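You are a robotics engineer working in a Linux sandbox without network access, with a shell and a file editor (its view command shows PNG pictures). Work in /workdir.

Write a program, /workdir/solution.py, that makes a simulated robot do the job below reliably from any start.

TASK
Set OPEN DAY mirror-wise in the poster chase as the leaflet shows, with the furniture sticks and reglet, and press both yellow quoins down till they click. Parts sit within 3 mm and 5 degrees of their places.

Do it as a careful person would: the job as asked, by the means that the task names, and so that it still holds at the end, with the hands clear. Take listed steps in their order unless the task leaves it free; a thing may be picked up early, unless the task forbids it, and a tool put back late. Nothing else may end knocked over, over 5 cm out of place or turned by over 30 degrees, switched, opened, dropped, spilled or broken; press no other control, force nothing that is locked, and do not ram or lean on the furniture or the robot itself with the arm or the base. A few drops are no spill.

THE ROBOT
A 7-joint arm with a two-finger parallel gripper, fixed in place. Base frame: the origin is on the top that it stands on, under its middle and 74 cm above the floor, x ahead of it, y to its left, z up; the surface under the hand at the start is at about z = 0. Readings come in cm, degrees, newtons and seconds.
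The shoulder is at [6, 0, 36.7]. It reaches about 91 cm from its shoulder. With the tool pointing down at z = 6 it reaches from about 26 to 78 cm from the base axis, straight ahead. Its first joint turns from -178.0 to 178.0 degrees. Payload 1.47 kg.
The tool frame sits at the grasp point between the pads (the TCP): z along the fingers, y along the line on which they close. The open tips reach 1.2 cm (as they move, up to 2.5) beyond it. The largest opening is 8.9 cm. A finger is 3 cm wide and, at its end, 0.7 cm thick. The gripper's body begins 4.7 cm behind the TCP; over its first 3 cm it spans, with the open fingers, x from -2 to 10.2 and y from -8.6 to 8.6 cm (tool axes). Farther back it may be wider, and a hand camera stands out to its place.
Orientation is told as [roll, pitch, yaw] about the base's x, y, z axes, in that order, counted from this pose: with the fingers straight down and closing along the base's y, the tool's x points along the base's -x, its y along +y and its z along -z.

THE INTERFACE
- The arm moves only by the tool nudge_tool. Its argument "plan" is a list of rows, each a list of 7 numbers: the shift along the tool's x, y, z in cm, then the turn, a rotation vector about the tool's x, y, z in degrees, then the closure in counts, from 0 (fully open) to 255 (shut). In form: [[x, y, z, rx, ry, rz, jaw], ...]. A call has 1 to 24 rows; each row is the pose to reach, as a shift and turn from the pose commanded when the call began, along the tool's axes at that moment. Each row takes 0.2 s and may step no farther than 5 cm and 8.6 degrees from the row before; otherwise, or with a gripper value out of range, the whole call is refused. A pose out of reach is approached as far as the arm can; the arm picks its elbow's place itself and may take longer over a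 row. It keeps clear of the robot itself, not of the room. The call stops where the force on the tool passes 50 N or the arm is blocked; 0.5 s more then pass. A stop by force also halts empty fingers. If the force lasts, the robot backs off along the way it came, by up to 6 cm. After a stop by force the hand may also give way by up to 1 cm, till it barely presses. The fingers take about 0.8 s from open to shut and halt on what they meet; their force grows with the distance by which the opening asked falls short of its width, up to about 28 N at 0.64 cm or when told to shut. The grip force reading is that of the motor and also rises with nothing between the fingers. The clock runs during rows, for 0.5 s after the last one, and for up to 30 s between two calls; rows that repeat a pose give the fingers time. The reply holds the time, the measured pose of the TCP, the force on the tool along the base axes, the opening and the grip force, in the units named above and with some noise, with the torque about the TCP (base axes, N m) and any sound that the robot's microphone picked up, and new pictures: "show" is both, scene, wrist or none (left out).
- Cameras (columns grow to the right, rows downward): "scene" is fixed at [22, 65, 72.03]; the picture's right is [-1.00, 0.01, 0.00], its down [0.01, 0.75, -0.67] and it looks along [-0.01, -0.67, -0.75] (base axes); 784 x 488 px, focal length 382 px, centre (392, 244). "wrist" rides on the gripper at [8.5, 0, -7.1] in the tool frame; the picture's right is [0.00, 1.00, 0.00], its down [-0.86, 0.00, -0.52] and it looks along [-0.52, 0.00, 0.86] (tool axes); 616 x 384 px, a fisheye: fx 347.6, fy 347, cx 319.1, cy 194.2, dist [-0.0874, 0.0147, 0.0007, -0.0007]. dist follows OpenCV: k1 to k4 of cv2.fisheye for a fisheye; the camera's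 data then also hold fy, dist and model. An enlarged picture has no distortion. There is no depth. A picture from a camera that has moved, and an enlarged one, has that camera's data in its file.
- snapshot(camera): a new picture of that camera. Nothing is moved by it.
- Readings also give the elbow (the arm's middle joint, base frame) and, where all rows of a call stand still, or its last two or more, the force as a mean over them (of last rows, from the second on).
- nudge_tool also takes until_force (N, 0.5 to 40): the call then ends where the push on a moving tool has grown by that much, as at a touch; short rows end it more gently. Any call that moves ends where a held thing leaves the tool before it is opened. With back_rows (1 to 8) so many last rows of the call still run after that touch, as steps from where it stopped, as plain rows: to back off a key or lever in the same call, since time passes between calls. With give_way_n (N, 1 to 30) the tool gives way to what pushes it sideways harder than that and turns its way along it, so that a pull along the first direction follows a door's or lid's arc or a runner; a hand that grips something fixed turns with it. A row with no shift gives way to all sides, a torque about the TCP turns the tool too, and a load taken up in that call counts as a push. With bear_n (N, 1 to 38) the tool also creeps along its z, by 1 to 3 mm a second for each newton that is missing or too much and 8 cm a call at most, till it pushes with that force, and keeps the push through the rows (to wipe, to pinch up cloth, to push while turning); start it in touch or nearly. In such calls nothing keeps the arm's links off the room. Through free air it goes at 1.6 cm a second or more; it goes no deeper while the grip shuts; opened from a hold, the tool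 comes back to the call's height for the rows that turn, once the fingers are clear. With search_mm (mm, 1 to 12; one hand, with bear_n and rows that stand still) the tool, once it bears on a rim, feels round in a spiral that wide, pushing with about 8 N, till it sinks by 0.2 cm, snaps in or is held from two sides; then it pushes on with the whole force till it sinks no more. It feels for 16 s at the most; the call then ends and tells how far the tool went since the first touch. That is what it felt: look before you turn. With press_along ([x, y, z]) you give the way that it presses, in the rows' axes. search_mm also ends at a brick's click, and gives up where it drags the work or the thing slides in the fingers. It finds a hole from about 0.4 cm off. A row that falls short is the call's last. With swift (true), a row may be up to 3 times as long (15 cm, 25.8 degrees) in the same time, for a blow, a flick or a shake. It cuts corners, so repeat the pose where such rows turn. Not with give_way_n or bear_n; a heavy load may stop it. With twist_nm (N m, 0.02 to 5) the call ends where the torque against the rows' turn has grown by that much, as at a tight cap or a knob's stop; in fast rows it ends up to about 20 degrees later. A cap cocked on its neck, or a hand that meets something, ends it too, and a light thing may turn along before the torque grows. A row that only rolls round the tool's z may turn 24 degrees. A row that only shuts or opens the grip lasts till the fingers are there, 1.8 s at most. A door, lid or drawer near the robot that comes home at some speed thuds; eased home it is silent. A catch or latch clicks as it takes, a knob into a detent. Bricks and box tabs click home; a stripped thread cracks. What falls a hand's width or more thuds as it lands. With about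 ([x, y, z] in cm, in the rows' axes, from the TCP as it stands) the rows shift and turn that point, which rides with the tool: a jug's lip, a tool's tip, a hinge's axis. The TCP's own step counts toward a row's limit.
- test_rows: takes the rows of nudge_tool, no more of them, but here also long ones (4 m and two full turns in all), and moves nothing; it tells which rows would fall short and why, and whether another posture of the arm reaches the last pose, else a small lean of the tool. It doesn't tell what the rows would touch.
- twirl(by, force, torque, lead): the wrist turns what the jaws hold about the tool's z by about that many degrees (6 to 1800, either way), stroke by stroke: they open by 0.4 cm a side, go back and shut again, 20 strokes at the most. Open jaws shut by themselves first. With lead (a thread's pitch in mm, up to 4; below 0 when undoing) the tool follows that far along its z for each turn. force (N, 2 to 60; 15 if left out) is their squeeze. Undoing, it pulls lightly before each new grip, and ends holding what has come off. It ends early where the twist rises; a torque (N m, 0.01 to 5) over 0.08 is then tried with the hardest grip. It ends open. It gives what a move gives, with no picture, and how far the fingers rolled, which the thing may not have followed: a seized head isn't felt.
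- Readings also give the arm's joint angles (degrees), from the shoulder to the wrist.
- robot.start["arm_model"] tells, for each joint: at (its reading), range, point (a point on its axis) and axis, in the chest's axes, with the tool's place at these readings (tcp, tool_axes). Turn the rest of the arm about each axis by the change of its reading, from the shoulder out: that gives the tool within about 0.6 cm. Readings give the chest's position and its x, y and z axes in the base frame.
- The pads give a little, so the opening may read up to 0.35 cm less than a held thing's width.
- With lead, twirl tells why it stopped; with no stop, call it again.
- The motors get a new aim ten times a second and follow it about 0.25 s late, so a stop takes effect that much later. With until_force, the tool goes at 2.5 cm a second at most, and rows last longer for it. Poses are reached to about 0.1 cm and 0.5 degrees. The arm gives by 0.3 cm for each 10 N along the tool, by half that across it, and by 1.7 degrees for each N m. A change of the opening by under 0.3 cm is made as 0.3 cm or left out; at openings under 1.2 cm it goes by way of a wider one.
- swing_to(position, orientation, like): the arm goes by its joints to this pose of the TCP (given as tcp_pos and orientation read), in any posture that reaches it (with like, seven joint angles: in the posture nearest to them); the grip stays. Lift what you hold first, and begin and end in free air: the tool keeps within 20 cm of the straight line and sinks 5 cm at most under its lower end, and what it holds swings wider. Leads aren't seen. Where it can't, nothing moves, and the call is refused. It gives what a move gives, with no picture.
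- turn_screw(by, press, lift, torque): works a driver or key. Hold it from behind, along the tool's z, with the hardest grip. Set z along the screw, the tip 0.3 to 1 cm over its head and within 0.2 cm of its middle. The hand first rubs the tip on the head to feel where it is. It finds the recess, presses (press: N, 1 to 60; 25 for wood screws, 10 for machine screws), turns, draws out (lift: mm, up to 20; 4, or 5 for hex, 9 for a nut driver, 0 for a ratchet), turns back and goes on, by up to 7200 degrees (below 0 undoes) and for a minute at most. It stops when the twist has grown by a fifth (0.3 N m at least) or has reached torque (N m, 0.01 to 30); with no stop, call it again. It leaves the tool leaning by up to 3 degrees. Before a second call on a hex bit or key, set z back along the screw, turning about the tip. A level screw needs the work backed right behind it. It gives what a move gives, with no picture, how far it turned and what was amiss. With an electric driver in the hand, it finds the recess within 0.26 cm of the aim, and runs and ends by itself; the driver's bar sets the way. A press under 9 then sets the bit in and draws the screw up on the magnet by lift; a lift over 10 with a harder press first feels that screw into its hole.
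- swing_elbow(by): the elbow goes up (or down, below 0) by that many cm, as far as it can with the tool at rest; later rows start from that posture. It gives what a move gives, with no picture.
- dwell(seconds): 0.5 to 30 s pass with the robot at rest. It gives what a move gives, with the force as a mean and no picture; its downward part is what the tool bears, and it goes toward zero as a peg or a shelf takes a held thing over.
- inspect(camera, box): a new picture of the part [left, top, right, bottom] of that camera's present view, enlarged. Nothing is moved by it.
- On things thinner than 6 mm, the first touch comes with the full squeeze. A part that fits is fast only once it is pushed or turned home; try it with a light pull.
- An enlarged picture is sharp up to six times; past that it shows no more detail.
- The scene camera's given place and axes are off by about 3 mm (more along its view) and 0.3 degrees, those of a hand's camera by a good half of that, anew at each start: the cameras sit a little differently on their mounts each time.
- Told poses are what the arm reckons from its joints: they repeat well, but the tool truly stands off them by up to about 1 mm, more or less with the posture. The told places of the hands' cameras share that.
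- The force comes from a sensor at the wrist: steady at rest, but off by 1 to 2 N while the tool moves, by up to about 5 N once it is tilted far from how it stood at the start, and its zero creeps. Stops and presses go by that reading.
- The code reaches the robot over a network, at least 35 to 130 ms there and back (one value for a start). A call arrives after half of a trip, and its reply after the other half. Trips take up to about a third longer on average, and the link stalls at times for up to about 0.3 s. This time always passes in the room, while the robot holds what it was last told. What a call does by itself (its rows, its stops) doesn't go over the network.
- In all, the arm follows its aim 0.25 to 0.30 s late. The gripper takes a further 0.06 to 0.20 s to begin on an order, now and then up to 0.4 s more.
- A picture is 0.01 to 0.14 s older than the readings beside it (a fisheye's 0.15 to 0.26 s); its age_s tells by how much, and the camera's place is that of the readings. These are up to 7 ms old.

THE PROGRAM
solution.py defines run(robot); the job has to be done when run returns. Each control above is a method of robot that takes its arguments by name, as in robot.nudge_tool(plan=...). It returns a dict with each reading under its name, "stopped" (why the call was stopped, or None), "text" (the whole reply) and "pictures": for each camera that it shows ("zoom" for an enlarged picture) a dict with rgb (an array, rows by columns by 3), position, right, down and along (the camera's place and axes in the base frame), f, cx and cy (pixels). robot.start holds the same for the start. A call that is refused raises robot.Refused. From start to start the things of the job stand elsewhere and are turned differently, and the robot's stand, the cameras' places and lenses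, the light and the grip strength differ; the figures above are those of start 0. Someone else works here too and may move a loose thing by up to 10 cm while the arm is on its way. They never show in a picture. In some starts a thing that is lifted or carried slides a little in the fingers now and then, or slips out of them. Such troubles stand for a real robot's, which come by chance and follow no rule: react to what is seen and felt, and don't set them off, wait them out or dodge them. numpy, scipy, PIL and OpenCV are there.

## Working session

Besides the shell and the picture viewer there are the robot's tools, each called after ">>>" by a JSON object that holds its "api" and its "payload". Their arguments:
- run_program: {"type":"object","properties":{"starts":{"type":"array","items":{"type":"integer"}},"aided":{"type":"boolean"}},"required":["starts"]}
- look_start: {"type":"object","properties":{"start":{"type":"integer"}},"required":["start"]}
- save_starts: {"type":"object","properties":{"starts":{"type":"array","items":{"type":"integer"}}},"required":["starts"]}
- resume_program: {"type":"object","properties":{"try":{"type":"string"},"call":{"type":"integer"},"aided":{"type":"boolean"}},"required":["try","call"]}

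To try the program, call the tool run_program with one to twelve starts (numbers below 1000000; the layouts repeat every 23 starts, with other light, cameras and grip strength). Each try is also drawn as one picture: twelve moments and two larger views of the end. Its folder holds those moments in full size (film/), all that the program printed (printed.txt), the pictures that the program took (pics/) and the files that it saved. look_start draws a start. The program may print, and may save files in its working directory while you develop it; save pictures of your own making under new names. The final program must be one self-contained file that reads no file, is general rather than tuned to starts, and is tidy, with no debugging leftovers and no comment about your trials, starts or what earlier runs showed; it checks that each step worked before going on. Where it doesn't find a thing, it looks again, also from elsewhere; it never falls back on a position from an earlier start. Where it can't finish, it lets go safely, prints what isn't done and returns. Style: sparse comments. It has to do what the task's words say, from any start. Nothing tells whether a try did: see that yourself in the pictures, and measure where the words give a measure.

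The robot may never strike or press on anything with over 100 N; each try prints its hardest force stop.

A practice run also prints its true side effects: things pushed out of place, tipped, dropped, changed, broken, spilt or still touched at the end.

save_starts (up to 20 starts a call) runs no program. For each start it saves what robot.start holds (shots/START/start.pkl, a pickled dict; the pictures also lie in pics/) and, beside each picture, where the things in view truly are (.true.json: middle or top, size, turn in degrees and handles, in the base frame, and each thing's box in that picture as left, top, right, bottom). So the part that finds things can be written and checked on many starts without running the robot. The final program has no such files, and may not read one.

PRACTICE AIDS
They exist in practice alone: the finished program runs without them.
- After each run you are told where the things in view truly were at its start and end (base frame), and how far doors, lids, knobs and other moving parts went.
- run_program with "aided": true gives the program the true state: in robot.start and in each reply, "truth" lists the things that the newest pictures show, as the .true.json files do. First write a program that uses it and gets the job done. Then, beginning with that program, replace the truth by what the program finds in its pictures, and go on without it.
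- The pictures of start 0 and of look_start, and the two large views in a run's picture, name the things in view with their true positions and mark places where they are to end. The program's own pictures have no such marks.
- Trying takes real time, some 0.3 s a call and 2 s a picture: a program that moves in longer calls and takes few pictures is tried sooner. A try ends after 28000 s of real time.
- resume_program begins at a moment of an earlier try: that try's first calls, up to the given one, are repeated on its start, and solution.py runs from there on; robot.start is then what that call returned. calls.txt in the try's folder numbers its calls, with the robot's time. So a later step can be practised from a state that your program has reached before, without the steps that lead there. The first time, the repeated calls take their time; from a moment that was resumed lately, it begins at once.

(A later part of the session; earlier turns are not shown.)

```bash
cd /workdir && cat src/1_model.py src/2_vision.py
```

```text
"""Sets OPEN DAY mirror-wise in the poster chase and locks it with the two quoins.

Lengths are in cm, angles in degrees, poses are 4 x 4 matrices.
"""
import collections
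import functools
import heapq
import itertools
from contextlib import suppress
from dataclasses import dataclass, replace

import cv2
import numpy as np
from numpy.linalg import inv, norm
from scipy.spatial import ConvexHull
from scipy.spatial.transform import Rotation

# The chase's frame: origin under its middle, y toward HEAD, x toward the short quoin.
INNER = (8.25, 7.85)
OUTER = (10.45, 10.05)
FLOOR, RIM = 0.4, 2.0
RED_MARKS = ((-4.4, 1.4, -8.7, -8.2), (8.6, 9.1, -2.1, 2.1))

LEAFLET_WIDTH, LEAFLET_HEIGHT, LEAFLET_LEAN = 42.0, 30.6, 30.0
LETTER_DEPTH, LETTER_HEIGHT, RELIEF = 5.1, 2.3, 0.25

# Each block's width and its raised glyph as seen from above, in tenths of a mm.
GLYPHS = {
    'O': (3.71, '20,-239 58,-230 88,-213 114,-190 136,-161 152,-124 164,-82 171,-28 171,28 164,82 152,124 136,161 '
                '114,190 88,213 58,230 20,239 -20,239 -58,230 -88,213 -114,190 -136,161 -152,124 -164,82 -171,28 '
                '-171,-28 -164,-82 -152,-124 -136,-161 -114,-190 -88,-213 -58,-230 -20,-239 | -13,-163 -47,-149 '
                '-76,-116 -94,-65 -100,0 -94,65 -76,116 -47,149 -13,163 13,163 47,149 76,116 94,65 100,0 94,-65 '
                '76,-116 47,-149 13,-163'),
    'P': (3.21, '144,-238 144,238 -27,239 -70,230 -96,215 -113,200 -132,171 -146,112 -146,74 -140,29 -128,-1 '
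                '-102,-38 -62,-63 -32,-70 73,-70 73,-238 | -61,37 -71,71 -69,116 -58,138 -38,156 -17,162 73,162 '
                '73,8 -21,8 -43,17'),
    'E': (2.91, '130,-237 130,238 -121,238 -121,161 63,161 63,41 -106,41 -106,-35 63,-35 63,-162 -130,-162 '
                '-130,-237'),
    'N': (3.60, '164,-237 164,237 77,237 -96,-124 -96,237 -164,237 -164,-237 -73,-237 96,119 96,-237'),
    'D': (4.21, '-38,-232 10,-238 195,-238 195,238 10,238 -39,231 -76,218 -111,199 -139,176 -164,142 -182,101 '
                '-192,60 -196,0 -192,-60 -182,-101 -164,-142 -139,-176 -111,-199 -76,-218 | -46,-141 -69,-119 '
                '-89,-86 -103,-24 -103,24 -89,86 -69,119 -46,141 -20,155 20,162 104,162 104,-162 20,-162 -20,-155'),
    'A': (4.71, '-220,-237 -130,-237 -86,-116 86,-116 130,-237 220,-237 56,238 -56,238 | -64,-38 0,161 64,-38'),
    'Y': (4.51, '-47,-237 47,-237 47,-42 208,238 113,238 0,42 -113,238 -208,238 -47,-42'),
    'B': (3.41, '-66,-234 -38,-238 154,-238 154,238 -40,238 -68,230 -92,218 -121,187 -136,135 -131,75 -110,36 '
                '-78,12 -119,-8 -140,-32 -152,-60 -156,-116 -152,-150 -135,-186 -96,-222 | -59,82 -62,116 -56,140 '
                '-44,155 -12,165 82,165 82,46 -14,46 -48,62 | -80,-122 -82,-82 -73,-56 -57,-40 -23,-30 82,-30 '
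                '82,-166 -21,-166 -46,-161 -68,-146'),
    'V': (4.01, '40,-237 183,237 103,237 0,-148 -103,237 -183,237 -40,-237'),
}


class Trouble(Exception):
    """A step did not work and has to be looked at and tried again."""


class Jammed(Trouble):
    """A part lies at its place but does not go home there."""


class Cramped(Trouble):
    """The fingers have no room to take a part where it lies."""


def shift(x=0.0, y=0.0, z=0.0):
    pose = np.eye(4)
    pose[:3, 3] = x, y, z
    return pose


def raised(pose, height):
    return shift(z=height) @ pose


def turn(axis, angle):
    i, j = {'x': (1, 2), 'y': (2, 0), 'z': (0, 1)}[axis]
    c, s = np.cos(np.radians(angle)), np.sin(np.radians(angle))
    pose = np.eye(4)
    pose[i, i], pose[i, j], pose[j, i], pose[j, j] = c, -s, s, c
    return pose


def twist(six):
    pose = shift(*six[:3])
    pose[:3, :3] = cv2.Rodrigues(np.radians(np.asarray(six[3:], float)))[0]
    return pose


def untwist(pose):
    return np.r_[pose[:3, 3], Rotation.from_matrix(pose[:3, :3]).as_rotvec(degrees=True)]


def apply(pose, points):
    return np.asarray(points, float) @ pose[:3, :3].T + pose[:3, 3]


def unit(v):
    return v / (norm(v, axis=-1, keepdims=True) + 1e-12)


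def wrap(angle):
    return (angle + 180.0) % 360.0 - 180.0


def bearing(v):
    return np.degrees(np.arctan2(v[1], v[0]))


def tilt(pose):
    return np.degrees(np.arccos(np.clip(pose[2, 2], -1, 1)))


def apart(a, b):
    return norm(a[:2, 3] - b[:2, 3])


def at_height(points, z):
    points = np.asarray(points, float)
    return np.concatenate([points[..., :2], np.full(points.shape[:-1] + (1,), float(z))], -1)


def pointing(heading, lean=0.0, roll=0.0):
    """The tool pointing down with its camera toward heading; lean tips the fingers that way."""
    return turn('z', heading) @ turn('x', 180) @ turn('y', lean) @ turn('x', roll)


@dataclass
class Box:
    pose: np.ndarray
    half: np.ndarray

    @classmethod
    def between(cls, low, high, frame=np.eye(4)):
        low, high = np.array(low, float), np.array(high, float)
        return cls(frame @ shift(*(low + high) / 2), abs(high - low) / 2)

    def grown(self, margin):
        return Box(self.pose, self.half + margin)

    def corners(self):
        return apply(self.pose, np.array(list(itertools.product((-1, 1), repeat=3))) * self.half)

    def skin(self, spacing):
        axes = [np.linspace(-h, h, int(np.ceil(2 * h / spacing)) + 1) for h in self.half]
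        grid = np.stack(np.meshgrid(*axes), -1).reshape(-1, 3)
        return apply(self.pose, grid[(abs(grid) > self.half - 1e-6).any(1)])

    def local(self, points):
        return (points - self.pose[:3, 3]) @ self.pose[:3, :3]

    def distance(self, points):
        d = abs(self.local(points)) - self.half
        return norm(np.maximum(d, 0), axis=-1) + np.minimum(d.max(-1), 0)

    def hides(self, eye, points):
        start = self.local(eye)
        ray = self.local(points) - start + 1e-9
        a, b = (-self.half - start) / ray, (self.half - start) / ray
        enter, leave = np.minimum(a, b).max(-1), np.maximum(a, b).min(-1)
        return (enter < leave) & (leave > 0) & (enter < 1 - 0.15 / norm(ray, axis=-1))


class Shape:
    """A convex part, centred, with z up as it stands in the forme and x along its line."""

    def __init__(self, name, kind, colour, size, corners=None, glyph=()):
        self.name, self.kind, self.colour, self.glyph = name, kind, colour, glyph
        self.size = np.array(size, float)
        self.corners = Box(np.eye(4), self.size / 2).corners() if corners is None else np.array(corners)
        self.top = self.corners[:, 2].max()
        self.radius = norm(self.size) / 2
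        self.alike = [np.eye(4)]
        if kind != 'letter' or name in 'ON':
            self.alike.append(turn('z', 180))
        if kind == 'stick':
            rolls = range(0, 360, 90 if size[1] == size[2] else 180)
            self.alike = [a @ turn('x', roll) for a in self.alike for roll in rolls]

        hull = ConvexHull(self.corners)
        rows = []
        for i, j in itertools.combinations(range(len(hull.simplices)), 2):
            shared = np.intersect1d(hull.simplices[i], hull.simplices[j])
            faces = hull.equations[[i, j], :3]
            if len(shared) == 2 and faces[0] @ faces[1] < 0.9999:
                a, b = self.corners[shared]
                rows += [(p, unit(b - a), *faces) for p in along(a, b)]
        self.edges = np.array(rows).transpose(1, 0, 2)
        skin = Box(np.eye(4), self.size / 2).skin(0.22)
        self.faces = skin[(skin @ hull.equations[:, :3].T + hull.equations[:, 3]).max(1) < 0.05]
        rows = [(p, unit(b - a)) for loop in glyph for a, b in zip(loop, np.roll(loop, -1, 0)) for p in along(a, b)]
        self.strokes = np.array(rows).reshape(-1, 2, 3).transpose(1, 0, 2)

    def resting(self, attitude, x, y, ground=0.0):
        return shift(x, y, ground + abs(attitude[2, :3]) @ self.size / 2) @ attitude

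    def usual_rests(self):
        return [turn('x', 90), np.eye(4)] if self.kind == 'quoin' else [np.eye(4)]

    def tumbled_rests(self):
        if self.kind == 'letter':
            return [turn('x', 90), turn('x', -90), turn('y', 90), turn('y', -90), turn('x', 180)]
        if self.kind == 'quoin':
            return [turn('x', 180), turn('y', 90)]
        return [turn('x', 90)] if self.size[1] != self.size[2] else []

    def quarter_turns(self, pose):
        """How often it has to be turned over to be upright. A flat reglet goes by way of standing on its end."""
        if self.kind != 'stick':
            return round(tilt(pose) / 90)
        return 0 if any(tilt(pose @ alike) < 45 for alike in self.alike) else 1 if abs(pose[2, 0]) > 0.7 else 2

    def leans(self):
        if self.kind == 'stick':
            return [turn('y', angle) for angle in (0, 9, 20)]
        angles = (-50, -25, 25, 50) if self.kind == 'letter' else (-25, 25)
        return [np.eye(4)] + [turn(axis, angle) for axis in 'xy' for angle in angles]


def along(a, b, most=18):
    length = norm(b - a)
    count = min(most, int(np.ceil(length / 0.28))) if length > 0.2 else 0
    inset = min(0.2, length / 2)
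    return [a + unit(b - a) * s for s in np.linspace(inset, length - inset, count)]


def letter_shape(name):
    width, text = GLYPHS[name]
    half = np.array([width, LETTER_DEPTH, LETTER_HEIGHT]) / 2
    loops = [np.array([pair.split(',') for pair in loop.split()], float) / 100 for loop in text.split('|')]
    body = Box.between(-half, half - [0, 0, RELIEF]).corners()
    return Shape(name, 'letter', 'wood', 2 * half, body, [at_height(loop, half[2]) for loop in loops])


def quoin_shape(name, length):
    rings = ((-1.05, 0.22), (-0.15, 0.0), (0.98, 0.0), (1.05, 0.07))
    corners = [(sx * (length / 2 - inset), sy * (0.65 - inset), z)
               for z, inset in rings for sx in (-1, 1) for sy in (-1, 1)]
    return Shape(name, 'quoin', 'yellow', (length, 1.3, 2.1), corners)


SHAPES = {shape.name: shape for shape in [
    *map(letter_shape, GLYPHS),
    Shape('short stick', 'stick', 'wood', (13.5, 1.6, 1.6)),
    Shape('long stick', 'stick', 'wood', (15.6, 1.6, 1.6)),
    Shape('reglet', 'stick', 'red', (13.5, 0.8, 1.6)),
    quoin_shape('long quoin', 5.8),
    quoin_shape('short quoin', 4.2),
]}


@dataclass(eq=False)
class Part:
    """twin is the longer or shorter part that this may just as well be, while one of its ends is hidden."""
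    shape: Shape
    pose: np.ndarray
    twin: 'Part' = None

    def box(self):
        return Box(self.pose, self.shape.size / 2)


def chase_walls(chase):
    (a, b), (c, d) = INNER, OUTER
    spans = ((-c, -d, -a, d), (a, -d, c, d), (-c, -d, c, -b), (-c, b, c, d),
             (-5.0, -b, -4.5, -7.07), (1.5, -b, 2.0, -7.07), (7.47, -2.7, a, -2.2), (7.47, 2.2, a, 2.7))
    return [Box.between((x0, y0, 0), (x1, y1, RIM), chase) for x0, y0, x1, y1 in spans]


def leaflet_boxes(leaflet):
    """The leaning board and its stand; the frame lies at the board's foot with y to the back."""
    half = LEAFLET_WIDTH / 2
    return [Box.between((-half, 0, 0), (half, 1, LEAFLET_HEIGHT), leaflet @ turn('x', -LEAFLET_LEAN)),
            Box.between((-half, 7, 0), (half, 19.5, 13), leaflet),
            Box.between((-half, 0.5, 0), (half, 19.5, 1), leaflet)]


ROBOT_STAND = [Box.between((-14, -13.6, 6.4), (14.3, 22.2, 10.4))] + [
    Box.between((-11, -4.6, 0), (11, 4.6, 7), turn('z', a)) for a in (0, 45, 90, 135)]
ROBOT_COLUMN = Box.between((-3, -9, 10), (15, 9, 45))

OPENINGS = (0.0, 0.79, 1.69, 3.28, 5.08, 6.8, 8.89)
WIDE = OPENINGS[-1]
FINGER, FINGER_HALF_WIDTH = 0.7, 1.5


def jaw_counts(opening):
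    return int(round(np.interp(opening, OPENINGS, (255, 230, 205, 160, 110, 60, 0))))


def tip_reach(opening):
    """How far the fingertips stand beyond the TCP."""
    return float(np.interp(opening, OPENINGS, (2.44, 2.49, 2.51, 2.47, 2.28, 1.93, 1.22)))


def finger_boxes(opening, hand=np.eye(4)):
    """Blade, rib and knuckle of each finger."""
    y, tip = opening / 2, tip_reach(opening)
    spans = ((FINGER_HALF_WIDTH, FINGER, 0, 4.0), (0.9, 1.35, 0.8, 4.0), (1.4, 2.0, 4.0, 5.5), (1.4, 4.2, 5.3, 7.0))
    return [Box.between((-x, side * y, tip - back), (x, side * (y + thick), tip - front), hand)
            for side in (-1, 1) for x, thick, front, back in spans]


class Camera:
    """What has been learnt about the hand camera's seat and colour cast, and the table's true level."""

    def __init__(self):
        self.mount, self.level = np.eye(4), 0.0
        self.gains = np.ones(3, np.float32)


class View:
    def __init__(self, picture, camera, hand, opening):
        self.picture, self.camera, self.hand, self.opening = picture, camera, hand, opening
        self.told = raised(shift(*picture['position']), -camera.level)
        self.told[:3, :3] = np.array([picture['right'], picture['down'], picture['along']]).T
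        self.height, self.width = picture['rgb'].shape[:2]
        self.cache = {}

    @property
    def eye(self):
        return (self.told @ self.camera.mount)[:3, 3]

    def project(self, points, mount=None):
        pic = self.picture
        pose = self.told @ (self.camera.mount if mount is None else mount)
        d = (np.asarray(points, float) - pose[:3, 3]) @ pose[:3, :3]
        if pic.get('model') == 'fisheye':
            r = np.hypot(d[..., 0], d[..., 1]) + 1e-12
            angle = np.minimum(np.arctan2(r, d[..., 2]), 1.5)
            scale = angle * np.polyval([*pic['dist'][::-1], 1], angle ** 2) / r
        else:
            scale = 1 / np.maximum(d[..., 2], 0.5)
        return d[..., :2] * scale[..., None] * (pic['f'], pic.get('fy', pic['f'])) + (pic['cx'], pic['cy'])

    def channel(self, name):
        key = name, self.camera.gains.tobytes()
        if key not in self.cache:
            self.cache[key] = self.clear_of_fingers() if name == 'clear' else colour_channel(self.rgb(), name)
        return self.cache[key]

    def rgb(self):
        key = self.camera.gains.tobytes()
        if key not in self.cache:
            self.cache[key] = cv2.GaussianBlur(self.picture['rgb'].astype(np.float32), (0, 0), 0.7) * self.camera.gains
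        return self.cache[key]

    def clear_of_fingers(self):
        mask = np.zeros((self.height, self.width), np.float32)
        mask[3:-3, 3:-3] = 1
        for box in finger_boxes(self.opening, self.hand):
            pixels = self.project(box.grown(0.08).skin(2.0))
            cv2.fillConvexPoly(mask, cv2.convexHull(np.clip(pixels, -2e4, 2e4).astype(np.int32)), 0)
        if self.picture.get('model') == 'fisheye':
            y, x = np.mgrid[:self.height, :self.width]
            mask[np.hypot(x - self.picture['cx'], y - self.picture['cy']) > 0.94 * self.picture['f']] = 0
        return mask

    def sees(self, points, screens=()):
        seen = sample(self.channel('clear'), self.project(points)) > 0.99
        for box in screens:
            seen[seen] = ~box.hides(self.eye, points[seen])
        return seen


def sample(image, pixels):
    grid = np.clip(pixels - 0.5, -9, 3e4).astype(np.float32)
    flat = grid.ndim == 2
    if grid.size == 0:
        return np.zeros(grid.shape[:-1], np.float32)
    values = cv2.remap(image, grid[None] if flat else grid, None, cv2.INTER_LINEAR)
< truncated lines 371-536 >
...< 8:
            return pose, 0.0

        def misses(six):
            moved = frame @ twist(six) @ rest
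            return np.concatenate([((view.project(apply(moved, points)) - pixels) * outward).sum(1)[good]
                                   for view, (points, pixels, outward, good) in matches])

        x = solve(misses, x, np.array(spread), reach / 4)
        share = (abs(misses(x)) < 0.06).sum() / sum(len(match[3]) for _, match in matches)
    return frame @ twist(x) @ rest, share


def fit_part(views, shape, pose, **options):
    return fit(views, lambda eye: outline(shape, eye), pose, **options)


def calibrate(camera, views, chase):
    """Finds the camera's true seat and the chase's pose from views of the chase from several sides."""
    x, share = np.zeros(12), 0.0
    spread = np.array([1, 1, 0.01, 0.01, 0.01, 5, 0.1, 0.1, 0.15, 0.06, 0.06, 0.06])
    for reach in (0.7, 0.35, 0.15, 0.08):
        pose = chase @ twist(x[:6])
        matches = [(view, find_edges(view, chase_outline, pose, reach, chase_walls(pose))) for view in views]
        matches = [(view, match) for view, match in matches if match]
        if not matches:
            break

        def misses(values):
            moved, mount = chase @ twist(values[:6]), twist(values[6:])
            return np.concatenate([((view.project(apply(moved, points), mount) - pixels) * outward).sum(1)[good]
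                                   for view, (points, pixels, outward, good) in matches])

        x = solve(misses, x, spread, reach / 3)
        camera.mount = twist(x[6:])
        share = (abs(misses(x)) < 0.06).sum() / sum(len(match[3]) for _, match in matches)
    return chase @ twist(x[:6]), share


def stencil(shape, pose, eye, grid):
    """The part cast from eye onto the grid: 1 where its colour shows, -1 on its glyph, less round it."""
    def cast(points):
        ray = apply(pose, points) - eye
        return eye + ray * ((grid.z - eye[2]) / ray[:, 2:])

    body = grid.fill(cast(shape.corners))
    image = 1.6 * body.astype(np.float32) - 0.6 * cv2.dilate(body, disc(0.45 / grid.step)).astype(np.float32)
    if shape.glyph and apply(inv(pose), eye)[2] > shape.size[2]:
        for drop in (0, RELIEF):
            cv2.fillPoly(image, [grid.polygon(cast(loop - (0, 0, drop))) for loop in shape.glyph], -1, shift=4)
    return image


def expected(view, grid, parts, colour):
    """Where these parts show this colour."""
    mask = np.zeros(grid.shape, np.uint8)
    for part in parts:
        if part.shape.colour == colour:
            mask |= stencil(part.shape, part.pose, view.eye, grid) > 0
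    return cv2.dilate(mask, disc(1)) > 0


def evidence(view, grid, screens, known=()):
    """For each colour: 1 where it shows, -1 where it does not, 0 where the view is blocked or a known part has it."""
    seen = view.sees(grid.points, screens)
    return {name: np.where(seen, np.where(mask, ~expected(view, grid, known, name), -1), 0).astype(np.float32)
            for name, mask in colour_masks(grid.picture(view), grid.step).items()}


def novelty(view, part, known):
    """How well the picture agrees with the part where the known parts alone would look different, from -1 to 1."""
    grid = Grid.around(part.pose[:3, 3], part.shape.radius + 1, part.pose[2, 3], 0.1)
    model, colour = stencil(part.shape, part.pose, view.eye, grid), part.shape.colour
    telling = np.where(expected(view, grid, known, colour), model < -0.9, model > 0) & view.sees(grid.points)
    agreeing = colour_masks(grid.picture(view), grid.step)[colour] == (model > 0)
    return (2 * agreeing[telling] - 1).sum() / max(telling.sum(), 0.3 * (model > 0).sum())


def likeness(view, shape, pose, screens=(), shown=0.6):
    """How well the colours agree with the part; less if less than that share of it shows."""
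    corners = Box(pose, shape.size / 2).corners()
    grid = Grid(corners.min(0) - 1.6, corners.max(0) + 1.6, pose[2, 3], 0.09 if shape.kind == 'stick' else 0.06)
    model = stencil(shape, pose, view.eye, grid)
    seen = (model != 0) & (cv2.morphologyEx(model, cv2.MORPH_GRADIENT, disc(1)) == 0)
    seen[seen] = view.sees(grid.points[seen], screens)
    colour = colour_masks(grid.picture(view), grid.step)[shape.colour]
    return (model * (2.0 * colour - 1))[seen].sum() / max(abs(model[seen]).sum(), shown * abs(model).sum())


def judge(view, shape, pose, screens, shown=0.6, **options):
    pose, share = fit_part([view], shape, pose, screens=screens, **options)
    # A short part's outline fits well inside its long twin's, so the long one gets the benefit of the doubt.
    benefit = 0.05 * shape.name.startswith('long')
    return 0.7 * likeness(view, shape, pose, screens, shown) + 0.3 * share + benefit, shape, pose


def recognise(view, spot, radius, guesses, screens=(), ground=0.0):
    """Tries (shape, rest) guesses within radius of spot; returns (score, shape, pose), the best first."""
    rough = match_stencils(view, spot, radius, guesses, screens, ground)
    return sorted((judge(view, shape, pose, screens) for _, shape, pose in rough[:6]), key=lambda t: -t[0])


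def match_stencils(view, spot, radius, guesses, screens, ground, known=()):
    step, z = 0.15, ground + 1.2
    fields, rough = {}, []
    for shape, rest in guesses:
        span = np.ceil(shape.radius + 1.5)
        if span not in fields:
            grid = Grid.around(spot, radius + span, z, step)
            fields[span] = Grid.around(spot, span, z, step), grid, evidence(view, grid, screens, known)
        window, grid, field = fields[span]
        if (field[shape.colour] > 0).sum() * step ** 2 < 2:
            continue
        half_turn = any(np.allclose(turn('z', 180) @ rest, rest @ alike) for alike in shape.alike)
        tries = []
        for yaw in np.arange(0, 180 if half_turn else 360, 3 if shape.kind == 'stick' else 7.5):
            pose = shape.resting(turn('z', yaw) @ rest, spot[0], spot[1], ground)
            model = stencil(shape, pose, view.eye, window)
            _, score, _, cell = cv2.minMaxLoc(cv2.matchTemplate(field[shape.colour], model, cv2.TM_CCORR))
            tries.append((score / abs(model).sum(), yaw, shift(*grid.low + step * np.array(cell) - window.low) @ pose))
        best = max(tries, key=lambda t: t[0])
        rough.append((best[0], shape, best[2]))
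        if not half_turn:
            other = max((t for t in tries if abs(wrap(t[1] - best[1])) > 120), key=lambda t: t[0])
            rough.append((other[0], shape, other[2]))
    return sorted(rough, key=lambda t: -t[0])


def patches(grid, mask):
    """The middles of those patches in the mask that are about as large as a part."""
    mask = cv2.morphologyEx(mask.astype(np.uint8), cv2.MORPH_CLOSE, disc(0.6 / grid.step))
    mask = cv2.morphologyEx(mask, cv2.MORPH_OPEN, disc(0.17 / grid.step))
    _, _, stats, centres = cv2.connectedComponentsWithStats(mask)
    areas = stats[:, cv2.CC_STAT_AREA] * grid.step ** 2
    return [at_height(grid.low + centre * grid.step, grid.z)
            for centre, area in zip(centres[1:], areas[1:]) if 3 < area < 250]


def chase_guesses(views, grid, screens):
    """Likely poses of the chase: a dark frame with two red marks."""
    rgb, count = grid.mosaic(views, screens)
    grey = (count > 0) & (abs(colour_channel(rgb, 'wood')) < 0.12)
    if not grey.any():
        return []
    dark = colour_channel(rgb, 'dark')
    usual = np.median(dark[grey])
    dark = np.clip(np.where(grey, dark - usual, 0), -0.15, 0.3).astype(np.float32)
    red = np.clip(colour_channel(rgb, 'red') - 1.5 * abs(colour_channel(rgb, 'yellow')) - 0.05, 0, 0.15)
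    window = Grid.around((0, 0), 17, RIM, grid.step)
    tries = []
    for yaw in range(0, 360, 3):
        x, y, _ = np.moveaxis(apply(turn('z', -yaw), window.points), -1, 0)
        out = np.maximum(abs(x) - OUTER[0], abs(y) - OUTER[1])
        frame, beside = (out < 0) & (out > -2.2), ((out > 0.8) & (out < 2)) | ((out < -3) & (out > -4))
        marks = sum((x > a) & (x < b) & (y > c) & (y < d) for a, b, c, d in RED_MARKS)
        score = sum(cv2.matchTemplate(image, model.astype(np.float32), cv2.TM_CCORR) for image, model in
                    ((dark, frame / frame.sum() - beside / beside.sum()), (red, marks / marks.sum())))
        _, best, _, cell = cv2.minMaxLoc(score)
        tries.append((best, shift(*grid.low + grid.step * np.array(cell) - window.low) @ turn('z', yaw)))
    return [pose for _, pose in sorted(tries, key=lambda t: -t[0])[:3]]


def balance_colours(camera, views):
    """Sets the gains so that the table top is neutral; returns its brightness."""
    grid = Grid((15, -60), (80, 60), 0.0, 1.0)
    brightness = 120.0
    for tolerance in (0.13, 0.06, 0.04):
        rgb, _ = grid.mosaic(views, ROBOT_STAND)
        light = rgb.mean(-1)
        table = (abs(colour_channel(rgb, 'wood')) < tolerance) & (light > 55) & (light < 185)
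        if table.any():
            colour = np.median(rgb[table] / light[table, None], 0)
            camera.gains = (camera.gains / colour).astype(np.float32)
            brightness = np.median(light[table])
    return brightness


def paper_rays(view):
    """Sight lines through the view, and for each 1 if it meets a large white sheet, else -1."""
    y, x = np.mgrid[-0.65:0.65:0.005, -1.3:1.3:0.005]
    rays = np.stack([x, y, np.ones_like(x)], -1) @ view.told[:3, :3].T
    rgb, clear = sample(view.rgb(), view.project(view.eye + rays)), view.sees(view.eye + rays)
    light, tint = rgb.mean(-1), colour_channel(rgb, 'wood')
    table = np.median(np.r_[light[clear & (abs(tint) < 0.03) & (light > 45)], 120])
    white = clear & (light > 1.25 * table) & (abs(tint - 0.07) < 0.07)
    loops, _ = cv2.findContours(cv2.morphologyEx(white.astype(np.uint8), cv2.MORPH_CLOSE, disc(1)),
                                cv2.RETR_EXTERNAL, cv2.CHAIN_APPROX_SIMPLE)
    paper = np.full(light.shape, -1, np.float32)
    for loop in loops:
        if cv2.contourArea(loop) > 2500:
            cv2.fillConvexPoly(paper, cv2.convexHull(loop), 1)
    rays, paper = (field[::6, ::6][clear[::6, ::6]] for field in (rays, paper))
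    return np.tile(view.eye, (len(rays), 1)), unit(rays), paper


def find_leaflet(views):
    """The pose of the leaning board whose outline best covers the white in all views, or None."""
    eyes, rays, votes = (np.concatenate(column).astype(np.float32) for column in zip(*map(paper_rays, views)))

    def trials(yaw, depths):
        axes = (turn('z', yaw) @ turn('x', -LEAFLET_LEAN))[:3, :3].astype(np.float32)
        (ex, ey, ez), (rx, ry, rz) = (eyes @ axes).T, (rays @ axes).T
        ahead = ry > 0.1
        ex, ey, ez, rx, ry, rz, weights = (column[ahead] for column in (ex, ey, ez, rx, ry, rz, votes))
        for depth in depths:
            _, plane, foot = apply(turn('x', LEAFLET_LEAN), [0, depth, 0])
            way = (plane - ey) / ry
            across, up = ex + way * rx, ez + way * rz - foot
            hit = (way > 0) & (up > 0) & (up < LEAFLET_HEIGHT) & (abs(across) < 120)
            strips = np.bincount((2 * across[hit] + 240).astype(int), weights[hit], 480)
            sums = np.convolve(strips, np.ones(int(2 * LEAFLET_WIDTH)), 'same')
            yield sums.max(), yaw, depth, sums.argmax() / 2 - 120

    best = max(t for yaw in range(0, 360, 8) for t in trials(yaw, range(-60, 91, 4)))
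    for step in (1.0, 0.3):
        steps = step * np.arange(-5, 6)
        best = max(t for yaw in best[1] + 1.5 * steps for t in trials(yaw, best[2] + steps))
    score, yaw, depth, across = best
    return turn('z', yaw) @ shift(across, depth) if score > 150 else None


class TableMap:
    """Where the table is, where it is bare, and where something part-coloured lies on it."""

    def __init__(self, views, brightness, screens):
        self.grid = grid = Grid((-30, -100), (110, 100), 1.0, 0.4)
        rgb, count = grid.mosaic(views, screens)
        light = rgb.mean(-1) / brightness
        grey = (abs(colour_channel(rgb, 'wood')) < 0.045) & (light > 0.5) & (light < 1.45)
        grey = cv2.morphologyEx(grey.astype(np.uint8), cv2.MORPH_OPEN, disc(2))
        _, labels, stats, _ = cv2.connectedComponentsWithStats(cv2.dilate(grey, disc(4)))
        if len(stats) < 2:
            raise Trouble('the table is not in sight')
        self.bare = (labels == 1 + stats[1:, cv2.CC_STAT_AREA].argmax()) & (grey > 0)
        frames = [turn('z', yaw) for yaw in np.arange(0, 90, 0.5)]
        points = grid.points[self.bare][::3]
        bounds = [np.percentile(apply(frame, points)[:, :2], (0.7, 99.3), axis=0) for frame in frames]
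        best = np.argmin([np.prod(high - low) for low, high in bounds])
        self.top = Box.between(*at_height(bounds[best], 0), inv(frames[best]))
        inland = self.margin(grid.points) > 1.0
        self.warm = (colour_channel(rgb, 'wood') > 0.14) & inland & (light > 0.4)
        self.covered = ~self.bare & inland & (count > 0)

    def margin(self, points):
        """How far points lie from the table's edge."""
        return (self.top.half - abs(self.top.local(points)))[..., :2].min(-1)

    def inward(self, point, margin):
        """The shift that brings a point that far from the table's edge."""
        local, limit = self.top.local(point)[:2], self.top.half[:2] - margin
        return self.top.pose[:3, :2] @ (np.clip(local, -limit, limit) - local)

    def hides(self, eye, points):
        """Whether the points are seen against the floor, whose colour is that of the parts."""
        return self.margin(eye + (points - eye) * (eye[2] / np.maximum(eye[2] - points[..., 2:], 0.1))) < 0.5

    def backdrop(self, leaflet):
        """A wall and a roof that keep the arm off the furniture beyond the table's edge behind the leaflet."""
        frames = [self.top.pose @ turn('z', yaw) for yaw in range(0, 360, 90)]
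        frame = max(frames, key=lambda frame: frame[:, 1] @ leaflet[:, 1])
        x, y, _ = apply(inv(frame), self.top.corners()).max(0) + (20, 1, 0)
        return [Box.between((-x, y, 0), (x, y, 36), frame), Box.between((-x, y, 36), (x, y + 36, 36), frame)]

    def near(self, boxes, margin):
        mask = np.zeros(self.grid.shape, np.uint8)
        for box in boxes:
            mask |= self.grid.fill(box.corners())
        return cv2.dilate(mask, disc(margin / self.grid.step)) > 0

    def strangers(self, known):
        """Tall boxes round whatever else stands on the table, such as ink tins."""
        rest = cv2.morphologyEx((self.covered & ~self.near(known, 3.0)).astype(np.uint8), cv2.MORPH_OPEN, disc(6))
        count, labels = cv2.connectedComponents(rest)
        boxes = []
        for blob in (labels == label for label in range(1, count)):
            if self.warm[blob].mean() < 0.45 and blob.sum() * self.grid.step ** 2 > 45:
                centre, size, angle = cv2.minAreaRect(self.grid.points[blob][:, :2].astype(np.float32))
                boxes.append(Box(shift(*centre, 5) @ turn('z', angle), np.r_[size, 10] / 2))
        return boxes
```

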